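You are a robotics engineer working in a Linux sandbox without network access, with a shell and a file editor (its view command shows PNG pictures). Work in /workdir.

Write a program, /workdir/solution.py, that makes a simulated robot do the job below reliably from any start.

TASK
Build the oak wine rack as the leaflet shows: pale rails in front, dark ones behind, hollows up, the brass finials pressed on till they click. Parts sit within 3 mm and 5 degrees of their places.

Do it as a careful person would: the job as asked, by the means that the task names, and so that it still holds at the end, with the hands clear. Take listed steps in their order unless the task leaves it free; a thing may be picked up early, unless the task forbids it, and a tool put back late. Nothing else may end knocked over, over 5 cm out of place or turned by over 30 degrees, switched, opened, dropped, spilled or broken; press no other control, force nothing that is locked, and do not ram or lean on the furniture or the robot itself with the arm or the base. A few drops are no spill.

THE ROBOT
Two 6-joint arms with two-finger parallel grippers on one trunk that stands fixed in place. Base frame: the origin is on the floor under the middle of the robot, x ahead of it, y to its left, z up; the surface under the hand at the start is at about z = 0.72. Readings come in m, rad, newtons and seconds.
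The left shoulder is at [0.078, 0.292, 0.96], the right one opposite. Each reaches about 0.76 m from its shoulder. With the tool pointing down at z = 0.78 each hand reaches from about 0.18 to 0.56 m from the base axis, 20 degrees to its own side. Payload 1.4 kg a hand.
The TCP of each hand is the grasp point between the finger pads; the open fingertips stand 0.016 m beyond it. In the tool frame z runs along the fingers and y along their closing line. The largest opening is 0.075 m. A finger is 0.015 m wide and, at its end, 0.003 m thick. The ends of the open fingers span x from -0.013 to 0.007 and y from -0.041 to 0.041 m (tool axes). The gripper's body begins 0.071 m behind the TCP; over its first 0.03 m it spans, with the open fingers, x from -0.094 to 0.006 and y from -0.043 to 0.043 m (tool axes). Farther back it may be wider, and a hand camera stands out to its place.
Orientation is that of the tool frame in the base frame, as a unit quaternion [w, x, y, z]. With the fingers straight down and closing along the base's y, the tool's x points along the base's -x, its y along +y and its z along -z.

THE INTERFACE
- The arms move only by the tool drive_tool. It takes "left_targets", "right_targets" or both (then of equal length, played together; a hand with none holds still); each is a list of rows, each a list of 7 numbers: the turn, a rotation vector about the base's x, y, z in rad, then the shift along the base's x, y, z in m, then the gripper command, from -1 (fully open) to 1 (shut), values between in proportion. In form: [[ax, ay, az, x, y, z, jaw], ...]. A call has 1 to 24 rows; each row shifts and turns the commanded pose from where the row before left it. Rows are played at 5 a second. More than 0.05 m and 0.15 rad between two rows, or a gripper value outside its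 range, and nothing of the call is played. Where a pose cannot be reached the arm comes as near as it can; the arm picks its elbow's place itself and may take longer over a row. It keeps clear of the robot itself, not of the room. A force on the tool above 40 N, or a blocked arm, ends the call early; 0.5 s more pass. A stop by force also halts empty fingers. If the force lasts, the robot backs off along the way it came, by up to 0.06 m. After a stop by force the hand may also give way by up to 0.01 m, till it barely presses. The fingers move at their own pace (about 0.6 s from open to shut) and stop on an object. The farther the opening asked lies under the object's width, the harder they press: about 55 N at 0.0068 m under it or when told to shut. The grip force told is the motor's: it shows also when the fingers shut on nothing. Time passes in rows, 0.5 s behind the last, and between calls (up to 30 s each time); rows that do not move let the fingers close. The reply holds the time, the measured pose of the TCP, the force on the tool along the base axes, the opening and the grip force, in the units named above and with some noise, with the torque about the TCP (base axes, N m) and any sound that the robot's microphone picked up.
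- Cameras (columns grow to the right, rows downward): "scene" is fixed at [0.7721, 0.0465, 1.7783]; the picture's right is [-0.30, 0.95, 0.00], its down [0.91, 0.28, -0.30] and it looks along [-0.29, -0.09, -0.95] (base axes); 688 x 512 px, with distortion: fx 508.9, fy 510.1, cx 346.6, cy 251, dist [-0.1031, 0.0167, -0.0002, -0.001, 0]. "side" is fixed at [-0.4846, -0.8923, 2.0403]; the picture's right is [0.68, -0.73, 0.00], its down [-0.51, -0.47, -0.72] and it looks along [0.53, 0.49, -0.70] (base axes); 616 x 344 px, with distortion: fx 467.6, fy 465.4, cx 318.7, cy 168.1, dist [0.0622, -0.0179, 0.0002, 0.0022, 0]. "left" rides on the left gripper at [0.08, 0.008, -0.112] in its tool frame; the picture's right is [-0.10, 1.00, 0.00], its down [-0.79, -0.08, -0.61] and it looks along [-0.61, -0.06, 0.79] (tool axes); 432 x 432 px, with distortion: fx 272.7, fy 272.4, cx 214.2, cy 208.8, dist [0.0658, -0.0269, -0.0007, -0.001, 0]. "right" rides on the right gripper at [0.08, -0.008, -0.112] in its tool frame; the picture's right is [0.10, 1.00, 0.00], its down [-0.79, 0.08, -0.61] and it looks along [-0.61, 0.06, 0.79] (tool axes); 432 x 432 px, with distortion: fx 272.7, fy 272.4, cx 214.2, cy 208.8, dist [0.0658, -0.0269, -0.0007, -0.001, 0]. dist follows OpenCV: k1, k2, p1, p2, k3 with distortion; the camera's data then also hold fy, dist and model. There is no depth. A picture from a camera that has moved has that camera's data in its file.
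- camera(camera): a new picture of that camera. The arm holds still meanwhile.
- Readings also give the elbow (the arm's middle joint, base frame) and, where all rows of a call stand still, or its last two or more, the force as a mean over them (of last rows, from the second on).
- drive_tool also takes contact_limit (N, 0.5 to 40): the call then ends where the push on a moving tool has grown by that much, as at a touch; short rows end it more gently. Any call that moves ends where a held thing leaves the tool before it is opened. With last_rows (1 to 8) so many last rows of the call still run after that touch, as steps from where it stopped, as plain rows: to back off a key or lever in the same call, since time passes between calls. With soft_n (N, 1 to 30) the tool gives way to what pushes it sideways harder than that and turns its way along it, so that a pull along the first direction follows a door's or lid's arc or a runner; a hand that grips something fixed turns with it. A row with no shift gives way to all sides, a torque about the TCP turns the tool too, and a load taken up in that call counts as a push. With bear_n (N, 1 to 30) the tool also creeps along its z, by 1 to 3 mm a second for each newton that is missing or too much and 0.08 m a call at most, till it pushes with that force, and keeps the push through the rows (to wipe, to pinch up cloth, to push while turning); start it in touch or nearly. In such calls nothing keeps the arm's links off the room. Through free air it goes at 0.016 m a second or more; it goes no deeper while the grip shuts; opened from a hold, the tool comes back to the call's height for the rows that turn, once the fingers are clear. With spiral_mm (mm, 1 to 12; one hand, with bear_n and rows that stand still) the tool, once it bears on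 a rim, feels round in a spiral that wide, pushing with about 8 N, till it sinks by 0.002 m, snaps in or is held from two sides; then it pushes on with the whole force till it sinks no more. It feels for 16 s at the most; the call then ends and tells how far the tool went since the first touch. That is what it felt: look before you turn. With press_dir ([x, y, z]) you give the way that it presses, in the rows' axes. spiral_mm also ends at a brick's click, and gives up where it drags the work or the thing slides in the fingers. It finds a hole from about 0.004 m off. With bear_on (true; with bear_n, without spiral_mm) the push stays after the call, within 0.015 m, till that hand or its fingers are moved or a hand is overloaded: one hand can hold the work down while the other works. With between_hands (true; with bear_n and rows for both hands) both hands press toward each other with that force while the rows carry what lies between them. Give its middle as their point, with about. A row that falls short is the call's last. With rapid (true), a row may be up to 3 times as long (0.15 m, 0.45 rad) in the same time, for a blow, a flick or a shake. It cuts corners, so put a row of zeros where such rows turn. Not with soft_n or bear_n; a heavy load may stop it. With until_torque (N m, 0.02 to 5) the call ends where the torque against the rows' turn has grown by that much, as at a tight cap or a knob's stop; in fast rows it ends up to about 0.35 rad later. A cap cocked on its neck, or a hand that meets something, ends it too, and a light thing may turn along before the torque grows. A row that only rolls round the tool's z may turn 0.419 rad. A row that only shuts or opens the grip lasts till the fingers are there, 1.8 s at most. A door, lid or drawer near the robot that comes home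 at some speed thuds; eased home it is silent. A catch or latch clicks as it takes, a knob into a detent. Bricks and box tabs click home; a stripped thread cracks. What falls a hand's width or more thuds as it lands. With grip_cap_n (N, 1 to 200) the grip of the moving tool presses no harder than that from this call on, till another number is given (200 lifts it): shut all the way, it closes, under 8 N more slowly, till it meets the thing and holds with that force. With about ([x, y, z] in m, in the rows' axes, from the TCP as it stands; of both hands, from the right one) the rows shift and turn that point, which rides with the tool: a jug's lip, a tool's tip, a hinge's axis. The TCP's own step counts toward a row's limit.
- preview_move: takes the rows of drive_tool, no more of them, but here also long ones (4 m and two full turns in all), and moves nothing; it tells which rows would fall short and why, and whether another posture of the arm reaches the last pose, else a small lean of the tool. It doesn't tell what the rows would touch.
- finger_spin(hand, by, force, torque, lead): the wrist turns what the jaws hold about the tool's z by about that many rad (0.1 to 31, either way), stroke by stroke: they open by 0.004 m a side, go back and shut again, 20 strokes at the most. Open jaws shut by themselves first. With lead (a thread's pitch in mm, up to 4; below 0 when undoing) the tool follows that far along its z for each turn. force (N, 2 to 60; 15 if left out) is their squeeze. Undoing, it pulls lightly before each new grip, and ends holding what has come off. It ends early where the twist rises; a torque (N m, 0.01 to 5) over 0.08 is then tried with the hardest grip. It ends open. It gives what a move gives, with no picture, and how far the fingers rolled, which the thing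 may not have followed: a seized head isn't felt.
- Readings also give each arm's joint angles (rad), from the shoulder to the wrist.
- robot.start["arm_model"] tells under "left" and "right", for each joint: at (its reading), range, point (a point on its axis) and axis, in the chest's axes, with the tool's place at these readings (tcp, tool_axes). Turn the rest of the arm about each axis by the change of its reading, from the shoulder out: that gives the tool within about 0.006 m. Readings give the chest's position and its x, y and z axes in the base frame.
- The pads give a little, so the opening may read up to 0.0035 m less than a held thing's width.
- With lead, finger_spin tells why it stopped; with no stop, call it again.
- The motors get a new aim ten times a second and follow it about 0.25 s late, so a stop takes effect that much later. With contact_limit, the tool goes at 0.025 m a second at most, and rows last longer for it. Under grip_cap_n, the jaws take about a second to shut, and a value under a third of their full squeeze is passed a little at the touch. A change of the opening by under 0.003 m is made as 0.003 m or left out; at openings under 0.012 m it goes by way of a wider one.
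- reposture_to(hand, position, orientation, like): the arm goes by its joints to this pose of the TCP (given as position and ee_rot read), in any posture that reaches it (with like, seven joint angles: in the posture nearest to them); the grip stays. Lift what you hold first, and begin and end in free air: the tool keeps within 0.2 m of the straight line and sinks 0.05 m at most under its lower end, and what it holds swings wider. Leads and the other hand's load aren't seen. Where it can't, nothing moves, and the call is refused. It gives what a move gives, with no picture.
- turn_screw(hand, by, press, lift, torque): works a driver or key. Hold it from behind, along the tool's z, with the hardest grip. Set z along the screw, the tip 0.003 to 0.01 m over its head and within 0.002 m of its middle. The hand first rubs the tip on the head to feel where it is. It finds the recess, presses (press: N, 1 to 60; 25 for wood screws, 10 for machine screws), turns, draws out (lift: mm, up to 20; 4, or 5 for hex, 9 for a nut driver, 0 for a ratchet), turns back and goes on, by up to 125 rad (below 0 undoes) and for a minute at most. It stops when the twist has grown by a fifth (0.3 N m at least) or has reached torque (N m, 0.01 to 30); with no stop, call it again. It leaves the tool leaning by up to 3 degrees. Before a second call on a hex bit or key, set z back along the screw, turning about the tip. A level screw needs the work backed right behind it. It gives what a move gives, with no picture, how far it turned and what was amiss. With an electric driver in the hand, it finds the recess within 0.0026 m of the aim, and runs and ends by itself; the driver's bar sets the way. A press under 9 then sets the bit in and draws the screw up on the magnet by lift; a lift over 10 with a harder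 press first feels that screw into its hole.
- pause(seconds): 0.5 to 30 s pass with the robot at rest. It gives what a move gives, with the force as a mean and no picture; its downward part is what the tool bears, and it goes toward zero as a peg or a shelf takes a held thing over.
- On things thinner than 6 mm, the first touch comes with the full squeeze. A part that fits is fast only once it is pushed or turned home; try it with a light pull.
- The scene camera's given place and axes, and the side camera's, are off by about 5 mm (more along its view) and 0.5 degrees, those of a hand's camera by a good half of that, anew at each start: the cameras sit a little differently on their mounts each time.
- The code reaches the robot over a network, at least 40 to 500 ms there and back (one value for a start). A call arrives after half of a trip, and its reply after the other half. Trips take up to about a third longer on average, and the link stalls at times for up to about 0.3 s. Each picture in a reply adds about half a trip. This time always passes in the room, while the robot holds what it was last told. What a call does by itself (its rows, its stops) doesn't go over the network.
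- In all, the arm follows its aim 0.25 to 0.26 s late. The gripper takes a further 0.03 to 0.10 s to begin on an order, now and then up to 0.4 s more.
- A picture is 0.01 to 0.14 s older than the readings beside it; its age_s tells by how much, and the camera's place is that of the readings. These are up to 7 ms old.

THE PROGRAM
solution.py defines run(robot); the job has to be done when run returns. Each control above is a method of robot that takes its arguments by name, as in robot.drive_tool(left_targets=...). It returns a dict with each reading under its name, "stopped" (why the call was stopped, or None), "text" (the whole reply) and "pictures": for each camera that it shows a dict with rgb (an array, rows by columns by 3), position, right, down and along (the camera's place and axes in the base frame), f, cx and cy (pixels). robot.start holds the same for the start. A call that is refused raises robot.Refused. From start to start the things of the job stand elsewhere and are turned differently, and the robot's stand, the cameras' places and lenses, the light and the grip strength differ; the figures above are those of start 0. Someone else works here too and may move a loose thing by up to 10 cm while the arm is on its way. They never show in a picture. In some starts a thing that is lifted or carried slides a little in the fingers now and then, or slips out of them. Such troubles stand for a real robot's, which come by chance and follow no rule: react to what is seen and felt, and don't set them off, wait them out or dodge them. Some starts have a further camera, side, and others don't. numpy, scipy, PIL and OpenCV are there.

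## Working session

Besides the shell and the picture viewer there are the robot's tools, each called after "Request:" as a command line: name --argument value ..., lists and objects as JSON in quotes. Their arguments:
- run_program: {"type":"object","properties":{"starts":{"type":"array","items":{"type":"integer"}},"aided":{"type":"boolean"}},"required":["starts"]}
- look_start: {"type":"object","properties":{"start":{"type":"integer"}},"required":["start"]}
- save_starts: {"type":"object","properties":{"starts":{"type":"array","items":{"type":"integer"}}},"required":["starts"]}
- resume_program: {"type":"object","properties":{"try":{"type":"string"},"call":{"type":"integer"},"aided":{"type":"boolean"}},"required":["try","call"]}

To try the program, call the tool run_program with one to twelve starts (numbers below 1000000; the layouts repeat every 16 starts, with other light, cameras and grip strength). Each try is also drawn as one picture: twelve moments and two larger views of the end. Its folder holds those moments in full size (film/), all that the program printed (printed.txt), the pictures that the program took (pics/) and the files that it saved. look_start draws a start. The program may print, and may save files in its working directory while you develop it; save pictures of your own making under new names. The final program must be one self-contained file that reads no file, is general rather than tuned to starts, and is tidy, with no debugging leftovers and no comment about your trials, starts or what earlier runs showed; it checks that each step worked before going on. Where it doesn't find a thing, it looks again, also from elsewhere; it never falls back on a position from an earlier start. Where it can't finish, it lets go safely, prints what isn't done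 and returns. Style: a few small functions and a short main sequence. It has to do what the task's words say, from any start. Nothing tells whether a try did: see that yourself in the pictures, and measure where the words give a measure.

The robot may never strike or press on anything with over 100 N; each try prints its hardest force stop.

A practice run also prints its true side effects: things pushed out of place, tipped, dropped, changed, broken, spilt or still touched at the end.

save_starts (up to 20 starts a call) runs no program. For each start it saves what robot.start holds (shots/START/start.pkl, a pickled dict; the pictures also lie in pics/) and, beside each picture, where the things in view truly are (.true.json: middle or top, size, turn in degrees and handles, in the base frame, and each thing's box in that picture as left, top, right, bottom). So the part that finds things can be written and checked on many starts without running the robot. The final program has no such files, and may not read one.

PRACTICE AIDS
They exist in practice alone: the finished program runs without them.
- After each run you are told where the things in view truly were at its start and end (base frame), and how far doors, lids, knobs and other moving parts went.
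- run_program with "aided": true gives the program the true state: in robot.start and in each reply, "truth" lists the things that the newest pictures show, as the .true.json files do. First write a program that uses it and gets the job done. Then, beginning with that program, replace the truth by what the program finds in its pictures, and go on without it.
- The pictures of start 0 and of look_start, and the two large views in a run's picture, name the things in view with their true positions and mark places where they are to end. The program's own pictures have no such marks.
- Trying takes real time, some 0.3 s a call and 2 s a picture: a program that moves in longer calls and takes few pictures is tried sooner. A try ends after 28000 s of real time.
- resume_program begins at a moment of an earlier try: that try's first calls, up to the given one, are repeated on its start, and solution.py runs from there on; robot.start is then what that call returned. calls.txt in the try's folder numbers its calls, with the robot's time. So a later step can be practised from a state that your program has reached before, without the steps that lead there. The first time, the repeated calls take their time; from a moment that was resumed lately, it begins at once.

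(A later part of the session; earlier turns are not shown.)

```bash
cd /workdir; ls; wc -l src/*.py; df -h . | tail -1; cat src/j_skills.py
```

```text
__pycache__
build.py
cols.pkl
dev.py
dev0.py
dry.py
dv.py
e1.py
e2.py
e3.py
e4.py
ed.py
ends.py
eps.py
exp_direct.py
exp_drop.py
exp_full.py
exp_press.py
fin1.pkl
fin2.pkl
fits.pkl
fits2.pkl
full_dev.py
fuzz.py
geo_fit.py
kin0.py
lib.py
lib0.py
lv.py
mont.py
pics
runs
shots
solution.py
src
src_023
src_025
src_026
src_old
start0
t1.py
t10.py
t11.py
t12.py
t13.py
t14.py
t15.py
t16.py
t17.py
t18.py
t19.py
t2.py
t20.py
t21.py
t22.py
t23.py
t24.py
t25.py
t26.py
t27.py
t28.py
t29.py
t3.py
t30.py
t31.py
t32.py
t33.py
t34.py
t35.py
t36.py
t37.py
t38.py
t39.py
t4.py
t40.py
t41.py
t42.py
t43.py
t44.py
t45.py
t46.py
t47.py
t48.py
t49.py
t5.py
t50.py
t51.py
t52.py
t53.py
t54.py
t55.py
t56.py
t57.py
t6.py
t7.py
t8.py
t9.py
v
    71 src/a_geom.py
   224 src/b_shapes.py
   194 src/c_vision.py
   129 src/d_belief.py
    44 src/e_kit.py
    97 src/f_body.py
   122 src/g_arm.py
   289 src/h_rig.py
   256 src/h_search.py
   164 src/i_plan.py
   292 src/j_skills.py
   326 src/k_job.py
  2208 total
/dev/vda        252G   39G   43G  48% /
# ---------------------------------------------------------------- taking and fitting parts

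PARKED = np.array([0.45, -0.07, 0.15, 1.41, -0.34, 1.31])


@dataclass(eq=False)
class Seat:
    """A place in the rack: the kind of part, the pegs that it goes over, and how deep."""
    kind: str
    pegs: list
    tier: int
    depth: float
    part: Frame = None
    done: bool = False


def rack_seats():
    """The leaflet's steps in order; within a step, the back comes first."""
    seats = []
    for tier in range(3):
        seats += [Seat("dark rail", [0, 1], tier, 42 * MM), Seat("pale rail", [2, 3], tier, 42 * MM)]
        seats += [Seat("post", [k], tier, 18 * MM) for k in range(4) if tier < 2]
    seats += [Seat("tie", [k, k + 2], 2, 18 * MM) for k in (0, 1)]
    return seats + [Seat("finial", [k], 2, 10 * MM) for k in range(4)]


def peg_tips(rig, seat):
    if seat.tier == 0:
        return apply(rig.base.pose, [np.array([*PEGS[k], 58]) * MM for k in seat.pegs])
    posts = [s.part for k in seat.pegs for s in rig.seats if (s.kind, s.pegs, s.tier) == ("post", [k], seat.tier - 1)]
    return np.array([apply(post.pose, Z * 76 * MM) for post in posts])


def seated_pose(rig, seat):
    """Where the part belongs, going by the pegs as they stand."""
    tips, up = peg_tips(rig, seat), rig.base.pose[:3, 2]
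    along = tips[0] - tips[-1] if len(tips) > 1 else rig.base.pose[:3, 0]
    across = unit(np.cross(up, along))
    middle = tips.mean(0) - up * (seat.depth + SHAPES[seat.kind].bounds[0, 2])
    return pose(middle, np.array([np.cross(across, up), across, up]).T)


def mouths(part):
    """The lower openings of a part's holes."""
    half = {"tie": 80 * MM, "pale rail": 110 * MM, "dark rail": 110 * MM}.get(part.kind, 0)
    T = part.pose
    return apply(T, [[x, 0, part.shape.bounds[0, 2] * np.sign(T[2, 2])] for x in ((-half, half) if half else (0,))])


def park(rig, arm):
    goal = PARKED * [arm.sign, 1, 1, 1, arm.sign, arm.sign]
    if np.abs(goal - arm.q).max() > 0.1:
        rig.travel(arm, goal, None if arm.held else 0.075)


def seen(rig, cameras, part):
    """Look at a part; returns whether it is about where it was thought to be, or hidden in the fingers."""
    share = support(rig.look(cameras, [part]), part)
    return bool(part.carrier) if share is None else share > 0.35


def insist_on(rig, cameras, part):
    if not seen(rig, cameras, part):
        raise Trouble(f"the {part.kind} is not seen where it should be", part)


def grasp(rig, part, hold):
    """Shut the fingers on a part that lies between them; from then on it rides with the hand."""
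    arm, grip = hold.arm, hold.grip
    rig.drive(arm, [arm.aim], grip.width + 0.002, rest=0)
    rig.drive(arm, [arm.aim], 0.0)
    if abs(arm.opening + 0.001 - grip.width) > 0.004:
        raise Trouble(f"the {part.kind} is not between the fingers")
    off = gap(inv(arm.pose) @ part.pose @ hold.twin, inv(grip.tool))
    local = nudge(inv(grip.tool), off * [1, 0, 1, not grip.pickable, 1, not grip.pickable])
    askew = np.array([0.6, 1, 0.6]) if grip.pickable else 1.5
    part.reset(local, spread([0.8 * MM, 0.4 * MM, 0.8 * MM], askew * DEG), arm)
    arm.held, arm.grip, arm.mishaps = part, grip, 0


def close_in(rig, part, hold, cameras):
    """Bring the open fingers round a part, looking at it on the way."""
    arm, planned = hold.arm, part.pose
    for back in (0.018, 0.0):
        insist_on(rig, cameras, part)
        if not part.carrier and np.linalg.norm(gap(part.pose, planned)[:3]) > 0.006:
            raise Trouble(f"the {part.kind} has been moved")
        rig.slide(arm, backed(part.pose @ hold.tool, back))
    if rig.settle_at(arm, part.pose @ hold.tool) > 0.005:
        raise Trouble(f"the hand does not get round the {part.kind}")


def pick(rig, part, hold):
    arm = hold.arm
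    part.loosen(RESTING / 10)
    rig.travel(arm, arm.joints_for(backed(part.pose @ hold.tool, 0.045)), hold.grip.opening)
    if part.kind == "finial" and lies_otherwise(rig, arm.side, part):
        raise Trouble("the finial lies in another way than it seemed")
    close_in(rig, part, hold, [arm.side])
    rig.vacated = part.pose
    grasp(rig, part, hold)
    rig.slide(arm, raised(arm.pose, 0.04))
    rig.look([arm.side], [part])


def hand_over(rig, giver, meeting):
    part, hold, taker = giver.held, meeting.take, meeting.take.arm
    rig.travel(giver, meeting.q)
    rig.travel(taker, taker.joints_for(backed(part.pose @ hold.tool, 0.045)), hold.grip.opening)
    close_in(rig, part, hold, [taker.side, giver.side])
    grasp(rig, part, hold)
    giver.held = None
    rig.drive(giver, [giver.aim], giver.grip.opening + 0.008)
    rig.slide(giver, backed(giver.pose, 0.045))
    rig.look([taker.side, giver.side], [part])


def sight_doubt(eyes, points, things):
    """How uncertain the points' level places stay when seen from these eyes."""
    knowledge = np.tile(np.eye(3), (len(points), 1, 1))
    for eye in eyes:
        rays, far = unit(points - eye[:3, 3]), np.linalg.norm(points - eye[:3, 3], axis=1)
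        x, y, z = (rays @ eye[:3, :3]).T
        framed = (np.abs(x) < 0.7 * z) & (y > -0.7 * z) & (y < 0.05 * z)
        shown = framed & (cast(things, eye[:3, 3], rays)[0] > far - 0.02)
        knowledge += (shown / far ** 2)[:, None, None] * (np.eye(3) - rays[:, None] * rays[:, :, None])
    return np.linalg.inv(knowledge)[:, [0, 1, 2], [0, 1, 2]].mean(0) @ [1, 1, 0.3]


def viewpoints(point):
    """Poses of a hand's camera that show a point above the fingers."""
    angles = itertools.product(range(0, 360, 15), (20, 35, 50, 65), (-70, -35, 0, 35, 70))
    sights = Rotation.from_euler("ZYX", list(angles), degrees=True).as_matrix() @ np.array([Y, Z, X]).T
    return np.array([pose(point - far * R[:, 2], R @ turn(-0.33 * X)) for far in (0.22, 0.28, 0.35) for R in sights])


def watch(rig, arm, points, bodies, eyes=()):
    """Bring a free hand to where its camera adds most to the other eyes, clear of these bodies."""
    cameras = viewpoints(points.mean(0))
    q = arm.joints_for(cameras @ inv(arm.camera.local))
    things = rig.obstacles(arm) + bodies
    costs = arm.effort(q[:, None]) * 0.03 + 0.01 * apart(q, arm.q)
    screens = [thing for thing in things if not thing.as_read] + [other.held for other in rig.arms if other.held]
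    best = (np.inf, None)
    for k in np.argsort(costs)[:150]:
        if costs[k] < best[0] and arm.room(q[k], arm.opening, things) >= 0.02:
            best = min(best, (costs[k] + sight_doubt([*eyes, cameras[k]], points, screens), k))
    if best[1] is not None:
        rig.travel(arm, q[best[1]])
    return [arm.side] * (best[1] is not None)


def aim_errors(rig, arm, seat, offset):
    """How far the holes would miss the pegs if the shoulder alone lowered them; also their height and tilt."""
    part, tips, errors, slopes = arm.held, peg_tips(rig, seat), [], []
    for mouth in mouths(part):
        J = arm.jacobian(mouth)
        miss = min(tips - mouth, key=np.linalg.norm)
        rows = np.array([[1, 0, -J[0, 1] / J[2, 1]], [0, 1, -J[1, 1] / J[2, 1]], [0, 0, 0.4]]) / np.sqrt(len(tips))
        errors.append(rows @ (miss + offset * [1, 1, 0]) + rows[2] * offset[2])
        slopes.append(rows @ J[:3])
    up = part.pose[:3, 2] * np.sign(part.pose[2, 2])
    return np.concatenate(errors + [0.04 * np.cross(up, rig.base.pose[:3, 2])[:2]]), np.vstack(slopes + [0.04 * J[3:5]])


def sunk(rig, part, seat):
    """How far each hole has come down over its peg."""
    return peg_tips(rig, seat)[:, 2].mean() - mouths(part)[:, 2]


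def astray(rig, part, seat):
    """How far the worst hole is beside its peg."""
    return np.linalg.norm((mouths(part)[:, None] - peg_tips(rig, seat))[..., :2], axis=2).min(1).max()


def engage(rig, arm, seat, twin, cameras):
    """Get the holes of the held part over the pegs' tips and a little way down."""
    part = arm.held
    for attempt in range(5):
        aside = np.r_[rig.random.normal(size=2), 0] * 0.4 * MM * (attempt > 1)
        errors = functools.partial(aim_errors, rig, arm, seat, Z * 0.004 + aside)
        rig.slide(arm, raised(seated_pose(rig, seat), seat.depth + 0.006) @ twin @ inv(part.local), 0.04)
        for _ in range(4):
            rig.look(cameras, [part])
            before = arm.aim
            if np.linalg.norm(errors()[0]) > 0.0011:
                rig.settle(arm, errors, 0.0008)
            if arm.aim is before:
                break
        if arm.strained():
            break
        arm.aim = arm.q + 0.3 * (arm.aim - arm.q)
        lever = -arm.jacobian(part.pose[:3, 3])[2, 1]
        for longest in (0.02, 0.004, 0.004, 0.004):
            if sunk(rig, part, seat).min() < 0.005:
                rig.step(arm, np.eye(6)[1] * min(0.007 - sunk(rig, part, seat).min(), longest) / lever, free=False)
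        if sunk(rig, part, seat).min() > 0.004:
            return
    raise Trouble(f"the {part.kind} does not go over its pegs")


def let_go(rig, arm, rests_at, drop):
    """Open the hand and draw it back; the part is to drop by so much."""
    part, arm.held = arm.held, None
    part.reset(rests_at, spread([0.5 * MM, 0.5 * MM, 1 * MM + drop / 10], 0.004 + drop / 3))
    rig.drive(arm, [arm.aim], arm.grip.opening)
    rig.slide(arm, backed(arm.pose, 0.045))


def place(rig, seat, hold):
    """Fit the held part over its pegs while the other hand watches."""
    arm, part = hold.arm, hold.arm.held

    def tool(height):
        return raised(seated_pose(rig, seat), height) @ hold.twin @ inv(part.local)

    rig.travel(arm, arm.joints_for(tool(seat.depth + 0.02)))
    ahead = [thing for back in (0, 0.045) for thing in arm.bulk(arm.joints_for(backed(tool(hold.short), back)))]
    points = np.vstack([peg_tips(rig, seat) + Z * z for z in (-0.008, 0.008)])
    cameras = [arm.side] + watch(rig, rig.other(arm), points, ahead, [arm.camera.pose])
    insist_on(rig, cameras + ["scene"] * (len(seat.pegs) > 1), part)
    engage(rig, arm, seat, hold.twin, cameras)
    rig.slide(arm, tool(hold.short), 0.025, free=False)
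    if not seen(rig, cameras, part) or sunk(rig, part, seat).min() < 0.004 or astray(rig, part, seat) > 0.007:
        raise Trouble(f"the {part.kind} has not gone over its pegs")
    seat.part = part
    let_go(rig, arm, seated_pose(rig, seat) @ hold.twin, seat.depth - sunk(rig, part, seat).min())
    insist_on(rig, cameras, part)


def fingertip(tool):
    """The lowest point on the end of the shut fingers, in the tool's frame."""
    return np.array([np.clip(-40 * tool[2, 0], -6.5, 6.5), 0, 16]) * MM


def pressing_pose(rig, point):
    """The arm and tool pose whose shut fingertips bear on a point from above with the least give in the joints."""
    tools = [pose(R=turn(Z * yaw * DEG) @ turn(-Y * pitch * DEG) @ turn(X * lean * DEG) @ DOWN)
             for yaw, pitch, lean in itertools.product(range(-180, 180, 10), range(-10, 80, 4), (-15, 0, 15))]
    tools, options = np.array([pose(point - apply(tool, fingertip(tool))) @ tool for tool in tools]), []
    for arm in rig.arms:
        q = arm.joints_for(np.stack([tools, raised(tools, 0.02)], 1))
        costs = 0.3 * arm.effort(q) + 0.3 * tools[:, 2, 2]
        for k in np.flatnonzero(costs < np.inf):
            give = np.linalg.norm(jacobian(arm.links(q[k, 0])[:, 0], point)[2] / STIFFNESS)
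            options.append((100 * give + costs[k], arm, tools[k]))
    for _, arm, tool in sorted(options, key=first):
        if arm.room(arm.joints_for(raised(tool, 0.012)), 0, rig.obstacles()) > 0.007:
            return arm, tool
    raise Trouble("no hand can press there")


def push_down(rig, arm, force):
    """Raise the push of the fingertips to this force and take it off again; a firm one may end as a blocked move."""
    lead = -force * arm.jacobian(apply(arm.pose, fingertip(arm.pose)))[2] / STIFFNESS
    with contextlib.suppress(Trouble):
        rig.drive(arm, [arm.aim + share * lead for share in (0.15, 0.4, 0.7, 1, 1, 1, 0.6, 0.3, 0)], rapid=True)


def press(rig, part, spot, travel, forces):
    """Push a spot on a part down with the shut fingertips, ever harder till something snaps."""
    arm, tool = pressing_pose(rig, apply(part.pose, spot))
    park(rig, rig.other(arm))
    rig.travel(arm, arm.joints_for(raised(tool, 0.02)), 0.0)
    for force in (*forces, None):
        rig.look([arm.side], [part])
        if force is None or rig.snapped:
            break
        tool = pose(apply(part.pose, spot) - apply(tool, fingertip(tool))) @ tool
        rig.slide(arm, raised(tool, 0.003))
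        rig.settle_at(arm, raised(tool, 0.003))
        rig.slide(arm, raised(tool, -travel), 0.02, free=False)
        push_down(rig, arm, force)
        rig.slide(arm, raised(tool, 0.02))
        part.loosen(spread([0, 0, travel], travel / 0.5))


def drive_home(rig, seat):
    """Press a finial till it snaps, and any other part where it sits high."""
    part = seat.part
    heights = seat.depth - sunk(rig, part, seat)
    if seat.kind == "finial":
        if not rig.snapped:
            press(rig, part, Z * 13.3 * MM, 0.002, (19, 25, 31, 37))
        if not rig.snapped:
            raise Trouble("the finial does not click", part)
        seat.done = True
    elif heights.max() > 0.0025:
        inboard = 0.8 * apply(inv(part.pose), mouths(part)[heights.argmax()])[0]
        press(rig, part, [inboard, 0, part.shape.bounds[-1, 2] * np.sign(part.pose[2, 2])], heights.max(), (8,))
    else:
        seat.done = True
```

```bash
cd /workdir; cat src/k_job.py
```

```text
# ---------------------------------------------------------------- the job

UNSEEN = Shape([box((-260, 200), (-450, 450), (-60, 120), "table")])
TIPPY = (("tie", 90), ("finial", 180))


def on_base(rig, part):
    """Points on a part's surface in the base's frame."""
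    return apply(inv(rig.base.pose) @ part.pose, part.shape.skin)


def surroundings(rig):
    """The table and, as a slope close behind the mat, the leaflet; a part that lies there pushes the slope back."""
    points = max([on_base(rig, part) / MM for part in rig.loose()] + [np.zeros((1, 3))], key=lambda p: p[:, 0].max())
    ys, feet = [-900, *(points[:, 1].mean() + [-200, 200]), 900], [135, max(135, points[:, 0].max() + 20), 135]
    slopes = [[(x, y, z) for x, z in ((foot, -18), (foot + 365, -18), (foot + 365, 600)) for y in ys[k:k + 2]]
              for k, foot in enumerate(feet)]
    solids = [box((-260, 600), (-900, 900), (-60, -18), "table")] + [convex(np.array(s) * MM, "table") for s in slopes]
    return Thing("surroundings", Shape(solids), rig.base.pose)


def take_stock(rig, name):
    """Take a picture, forget the loose parts that it contradicts, and look in it for all that are lost."""
    view = rig.view(name)
    edges = rig.study([view])
    if name == "scene":
        rig.records.clear()
    if (support(edges) or 0) < 0.55:
        return False
    for part in rig.loose():
        if part not in rig.unchecked and support(edges, part, 40) is not None and support(edges, part) < 0.3:
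            rig.lose(part)
    rig.records.append(Record(view, rig.base))
    for kind in COUNTS:
        find_parts(rig, view, kind)
    rig.fixtures[-1] = surroundings(rig)
    return True


def survey(rig, spot, arm=None):
    """Look with a hand's camera at a place on the mat, keeping above all that may stand there."""
    points = apply(rig.base.pose, np.add(spot, [(0.04, 0, 0), (-0.04, 0, 0), (0, 0.04, 0), (0, -0.04, 0)]))
    arm = arm or rig.arms[int(points[:, 1].mean() < 0)]
    park(rig, rig.other(arm))
    for _ in range(2):
        if watch(rig, arm, points, [Thing("unseen", UNSEEN, rig.base.pose)]) and take_stock(rig, arm.side):
            return True
        arm.shunned.append(arm.q)
    return False


def get_bearings(rig):
    """Find the kit, and learn how the arms' readings differ from the truth."""
    rig.fixtures.append(Thing("unseen", UNSEEN, pose(WORKPLACE)))
    for arm in rig.arms:
        rig.find_fingers(arm, rig.robot.start["pictures"][arm.side])
        rig.anchor(arm)
    for arm in sorted(rig.arms, key=lambda arm: -arm.sign * arm.pose[1, 3]):
        park(rig, arm)
    if not any(find_base(rig, rig.view(name)) for name in ("scene", "left", "right", "scene")):
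        raise Trouble("the base board is not in sight")
    rig.fixtures[-1] = surroundings(rig)
    take_stock(rig, "scene")
    for arm in rig.arms:
        spots = [(x, y * arm.sign, 0) for x, y in ((-0.05, 0.05), (-0.15, 0.27), (0, 0.27))]
        looks = [take_stock(rig, arm.side)] + [survey(rig, spot, arm) for spot in spots]
        if sum(looks) < 2:
            raise Trouble(f"the {arm.side} camera does not agree with the others")
    if rig.lost:
        search(rig)


def check_parts(rig):
    """Look from near by at the parts that have been seen only from afar."""
    for _ in range(8):
        if rig.unchecked:
            spot = on_base(rig, rig.unchecked[0]).mean(0)
            survey(rig, spot)
            rig.unchecked = [part for part in rig.unchecked if np.linalg.norm(on_base(rig, part).mean(0) - spot) > 0.02]


def search(rig):
    """Look for lost parts from above, and then from near by, beginning where they were last."""
    for arm in rig.arms:
        park(rig, arm)
    take_stock(rig, "scene")
    spots = [np.array([x, y, 0]) for x in (-0.17, -0.03, 0.11) for y in (-0.4, -0.24, -0.08, 0.08, 0.24, 0.4)]
    while spots and not any(arm.held for arm in rig.arms):
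        check_parts(rig)
        if not rig.lost:
            break
        last = on_base(rig, rig.lost[-1]).mean(0)
        spots.sort(key=lambda spot: np.linalg.norm(spot - last))
        survey(rig, spots.pop(0))


def seat_holds(rig, seat, arm, grips):
    shorts = (0, 0.01, 0.02, 0.03) if seat.depth > 0.04 else (0,)
    return holds(arm, seat.kind, grips, seated_pose(rig, seat), seat.depth + 0.02, rig.obstacles(), shorts)


def onward_cost(kind, place, hold, offers):
    """What it costs to go on to the seat with this hold, or else to lay the part a quarter turn nearer to upright."""
    rest = at_rest(SHAPES[kind], 90 * (place[2, 2] < -0.5))
    detour = 9 + 3 * (rest @ twins(kind) @ hold.grip.tool)[:, 2, 2].min()
    return min((offer.cost for offer in offers if (offer.arm, offer.grip) == (hold.arm, hold.grip)), default=detour)


def picks_at(rig, part, place, grips):
    things, grips = rig.obstacles(but=[part]), [grip for grip in grips if grip.pickable]
    return [hold for arm in rig.arms for hold in holds(arm, part.kind, grips, place, 0.04, things)]


def passable(rig, picks, offers):
    """The picks from which the part can be passed to an offered hold, with what that costs, the easiest first."""
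    distinct = {(hold.arm, hold.grip): (cost, part, hold) for cost, part, hold in reversed(picks)}
    for cost, part, hold in sorted(distinct.values(), key=first)[:30]:
        if meeting := find_meeting(rig, hold.arm, hold.grip, part.kind, offers, rig.obstacles(but=[part])):
            yield cost + meeting.cost, part, hold


def room_between(part, other, rise=0.0):
    return clearance([still(other)], apply(raised(part.pose, rise), part.shape.skin), enough=0.1)


def possible_picks(rig, parts):
    """Holds on those of the parts that no other lies on; tighter ones only where there are no easier."""
    parts = [part for part in parts
             if all(other is part or room_between(part, other, 0.01) > -0.004 for other in rig.loose())]
    tiers = ([(part, hold) for part in parts for hold in picks_at(rig, part, part.pose, grips_of(part.kind, spare))]
             for spare in SPARES)
    return next(filter(None, tiers), [])


def has_strayed(rig, part):
    """Whether a part lies on the base board or off the mat."""
    points = on_base(rig, part)
    return (np.abs(points[:, :2]) < [0.1, 0.125]).all(1).any() or off_mat(points).max() > 0.01


def choose_pick(rig, seat, offers):
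    """The part and the hold that lead most easily to a hold at the seat; else a part that is in the way, or None."""
    goal, parts = peg_tips(rig, seat).mean(0), rig.loose(seat.kind)
    picks = possible_picks(rig, [part for part in parts if has_strayed(rig, part)]) or possible_picks(rig, parts)
    if not picks:
        rooms = {other: min((room_between(part, other) for part in parts), default=1) for other in rig.loose()}
        picks = possible_picks(rig, [other for other in rooms if rooms[other] < 0.03])
        return min(picks, key=lambda pick: 100 * rooms[pick[0]] + pick[1].cost, default=None)
    picks = [(hold.cost + 5 * np.linalg.norm((part.pose[:3, 3] - goal)[:2]), part, hold) for part, hold in picks]
    picks.sort(key=first)
    plans = [(cost + hold.grip.cost + onward_cost(part.kind, part.pose, hold, offers), part, hold)
             for cost, part, hold in picks]
    if min(map(first, plans)) > picks[0][0] + 1.6:
        plans += itertools.islice(passable(rig, picks, offers), 6)
    return min(plans, key=first)[1:]


def present_grip(arm):
    return Grip(inv(arm.held.local), arm.grip.width, 0, arm.grip.pickable)


def deliver(rig, seat, arm, offers):
    """Bring the held part to its seat, by way of the other hand where that is easier; else lay it down more handily."""
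    for passes in range(3):
        grip, other = present_grip(arm), rig.other(arm)
        own = seat_holds(rig, seat, arm, [grip])
        park(rig, other)
        easy = own and own[0].cost < 1.5
        meeting = None if easy else find_meeting(rig, arm, grip, seat.kind, offers, rig.obstacles())
        if own and not (meeting and meeting.cost < own[0].cost and not passes):
            return place(rig, seat, own[0])
        if not meeting and not passes:
            from_above = [way for way in grips_of(seat.kind, SPARES[0]) if way.pickable and way.tool[2, 2] < -0.5]
            detours = [Hold(other, way, None, 0) for way in from_above]
            meeting = find_meeting(rig, arm, grip, seat.kind, rig.random.permutation(detours), rig.obstacles())
        if not meeting:
            break
        hand_over(rig, arm, meeting)
        arm = other
    put_down(rig, arm, offers)


def free_places(rig, part, tilt):
    """Poses in which a part, tipped so, could rest on the mat clear of all else, in random order."""
    things = rig.obstacles()
    grid = np.arange(-0.19, 0.11, 0.02), np.arange(-0.34, 0.35, 0.02), range(0, 360, 45)
    for x, y, yaw in rig.random.permutation(list(itertools.product(*grid))):
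        T = pose([x, y, 0], turn(Z * yaw * DEG)) @ at_rest(part.shape, tilt)
        on_mat = (np.abs(apply(T, part.shape.bounds)[:, :2] + [0.045, 0]) < [0.16, 0.335]).all()
        if on_mat and clearance(things, apply(rig.base.pose @ raised(T, 0.02), part.shape.skin)) > 0.019:
            yield rig.base.pose @ T


def ways_down(rig, arm, places, offers):
    """Ways to lay the held part at some of the places, each with its cost of going on to one of the offered holds."""
    part, things, wanted = arm.held, rig.obstacles(), list(dict.fromkeys(offer.grip for offer in offers))
    ways = ((T, hold) for T in places
            for hold in holds(arm, part.kind, [present_grip(arm)], T, 0.04, things, (0, 0.005, 0.015, 0.03)))
    for T, hold in itertools.islice(ways, 20):
        onward = [again.cost + onward_cost(part.kind, T, again, offers) for again in picks_at(rig, part, T, wanted)]
        yield hold.cost - T[2, 2] + min(onward, default=12), T, hold


def put_down(rig, arm, offers=()):
    """Lay the held part on the mat, as handily as can be, or else back where it was."""
    part, options = arm.held, []
    for tilt in RESTS[part.kind]:
        if not (options and (part.kind, tilt) in TIPPY):
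            options += ways_down(rig, arm, free_places(rig, part, tilt), offers)
    options = options or list(ways_down(rig, arm, [rig.vacated], offers))
    if not options:
        raise Trouble(f"there is no room to put the {part.kind} down")
    _, T, hold = min(options, key=first)
    rig.travel(arm, arm.joints_for(raised(T, 0.04) @ hold.tool))
    rig.look([arm.side], [part])
    rig.slide(arm, raised(T, hold.short - 0.001) @ hold.twin @ inv(part.local), 0.04, free=False)
    let_go(rig, arm, T @ hold.twin, hold.short)
    part.loosen(RESTING)
    rig.unchecked.append(part)


def fetch(rig, seat, offers):
    """Pick up a part for the seat, or one that keeps the hands from it."""
    take_stock(rig, "scene")
    check_parts(rig)
    choice = choose_pick(rig, seat, offers)
    if not choice:
        search(rig)
        choice = choose_pick(rig, seat, offers)
    if not choice:
        raise Impasse(f"no {seat.kind} can be picked up")
    part, hold = choice
    park(rig, rig.other(hold.arm))
    pick(rig, part, hold)


def work_on(rig, seat):
    """Take a seat as far towards done as all goes well."""
    if not seat.part:
        offers = [hold for arm in rig.arms for hold in seat_holds(rig, seat, arm, grips_of(seat.kind, SPARES[0]))]
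        offers.sort(key=lambda hold: hold.cost + hold.grip.cost)
        if not any(arm.held for arm in rig.arms):
            fetch(rig, seat, offers)
        arm = next(arm for arm in rig.arms if arm.held)
        if arm.held.kind == seat.kind and arm.mishaps < 3:
            deliver(rig, seat, arm, offers)
        else:
            put_down(rig, arm)
    if seat.part:
        drive_home(rig, seat)


def seen_again(rig, part):
    """Look at a fitted part from other places; returns whether it is there."""
    for arm in rig.arms * 2:
        park(rig, rig.other(arm))
        if seen(rig, watch(rig, arm, apply(part.pose, part.shape.bounds), []) + ["scene"], part):
            return True
        arm.shunned.append(arm.q)
    return False


def get_clear(rig, arm, rise):
    """Lift a held part off what it touches, or open an empty hand and draw it back."""
    arm.shunned.append(arm.q)
    arm.mishaps += 1
    if arm.room(arm.q, arm.opening, rig.obstacles(None if arm.held else arm), arm.held) < 0.01:
        with contextlib.suppress(Trouble):
            if not arm.held and arm.opening > 0.008:
                rig.drive(arm, [arm.aim], max(arm.opening, 0.044))
            rig.slide(arm, raised(arm.pose, rise) if arm.held else backed(arm.pose, 0.04), free=False)
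    rig.anchor(arm)


def recover(rig, seat, doubtful):
    """Get the hands clear and find out how things lie now."""
    for arm in sorted(rig.arms, key=lambda arm: bool(arm.held)):
        get_clear(rig, arm, seat.depth + 0.01)
    if doubtful in rig.parts and not doubtful.carrier and not (doubtful is seat.part and seen_again(rig, doubtful)):
        rig.lose(doubtful)
        seat.part = None
    search(rig)


def fill(rig, seat):
    """Work on a seat, getting over troubles on the way; returns whether it is done."""
    rig.snapped = False
    for arm in rig.arms:
        arm.shunned.clear()
    for _ in range(10):
        try:
            work_on(rig, seat)
        except Trouble as trouble:
            print(f"{seat.kind}, tier {seat.tier + 1}: {trouble}")
            with contextlib.suppress(Trouble):
                recover(rig, seat, trouble.part)
        if seat.done:
            break
    return seat.done


def leave(rig):
    """Lay down what is still held, and take the hands away."""
    for arm in sorted(rig.arms, key=lambda arm: bool(arm.held)):
        for _ in range(3):
            try:
                if arm.held:
                    put_down(rig, arm)
                park(rig, arm)
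                break
            except Trouble:
                get_clear(rig, arm, 0.05)


def run(robot):
    rig = Rig(robot)
    try:
        get_bearings(rig)
        for seat in rig.seats:
            if not fill(rig, seat) and seat.kind != "finial":
                break
    except (Trouble, Impasse) as trouble:
        print(trouble)
    leave(rig)
    undone = [f"{seat.kind} (tier {seat.tier + 1})" for seat in rig.seats if not seat.done]
    print("Not done: " + ", ".join(undone) if undone else "The rack is built.")
```

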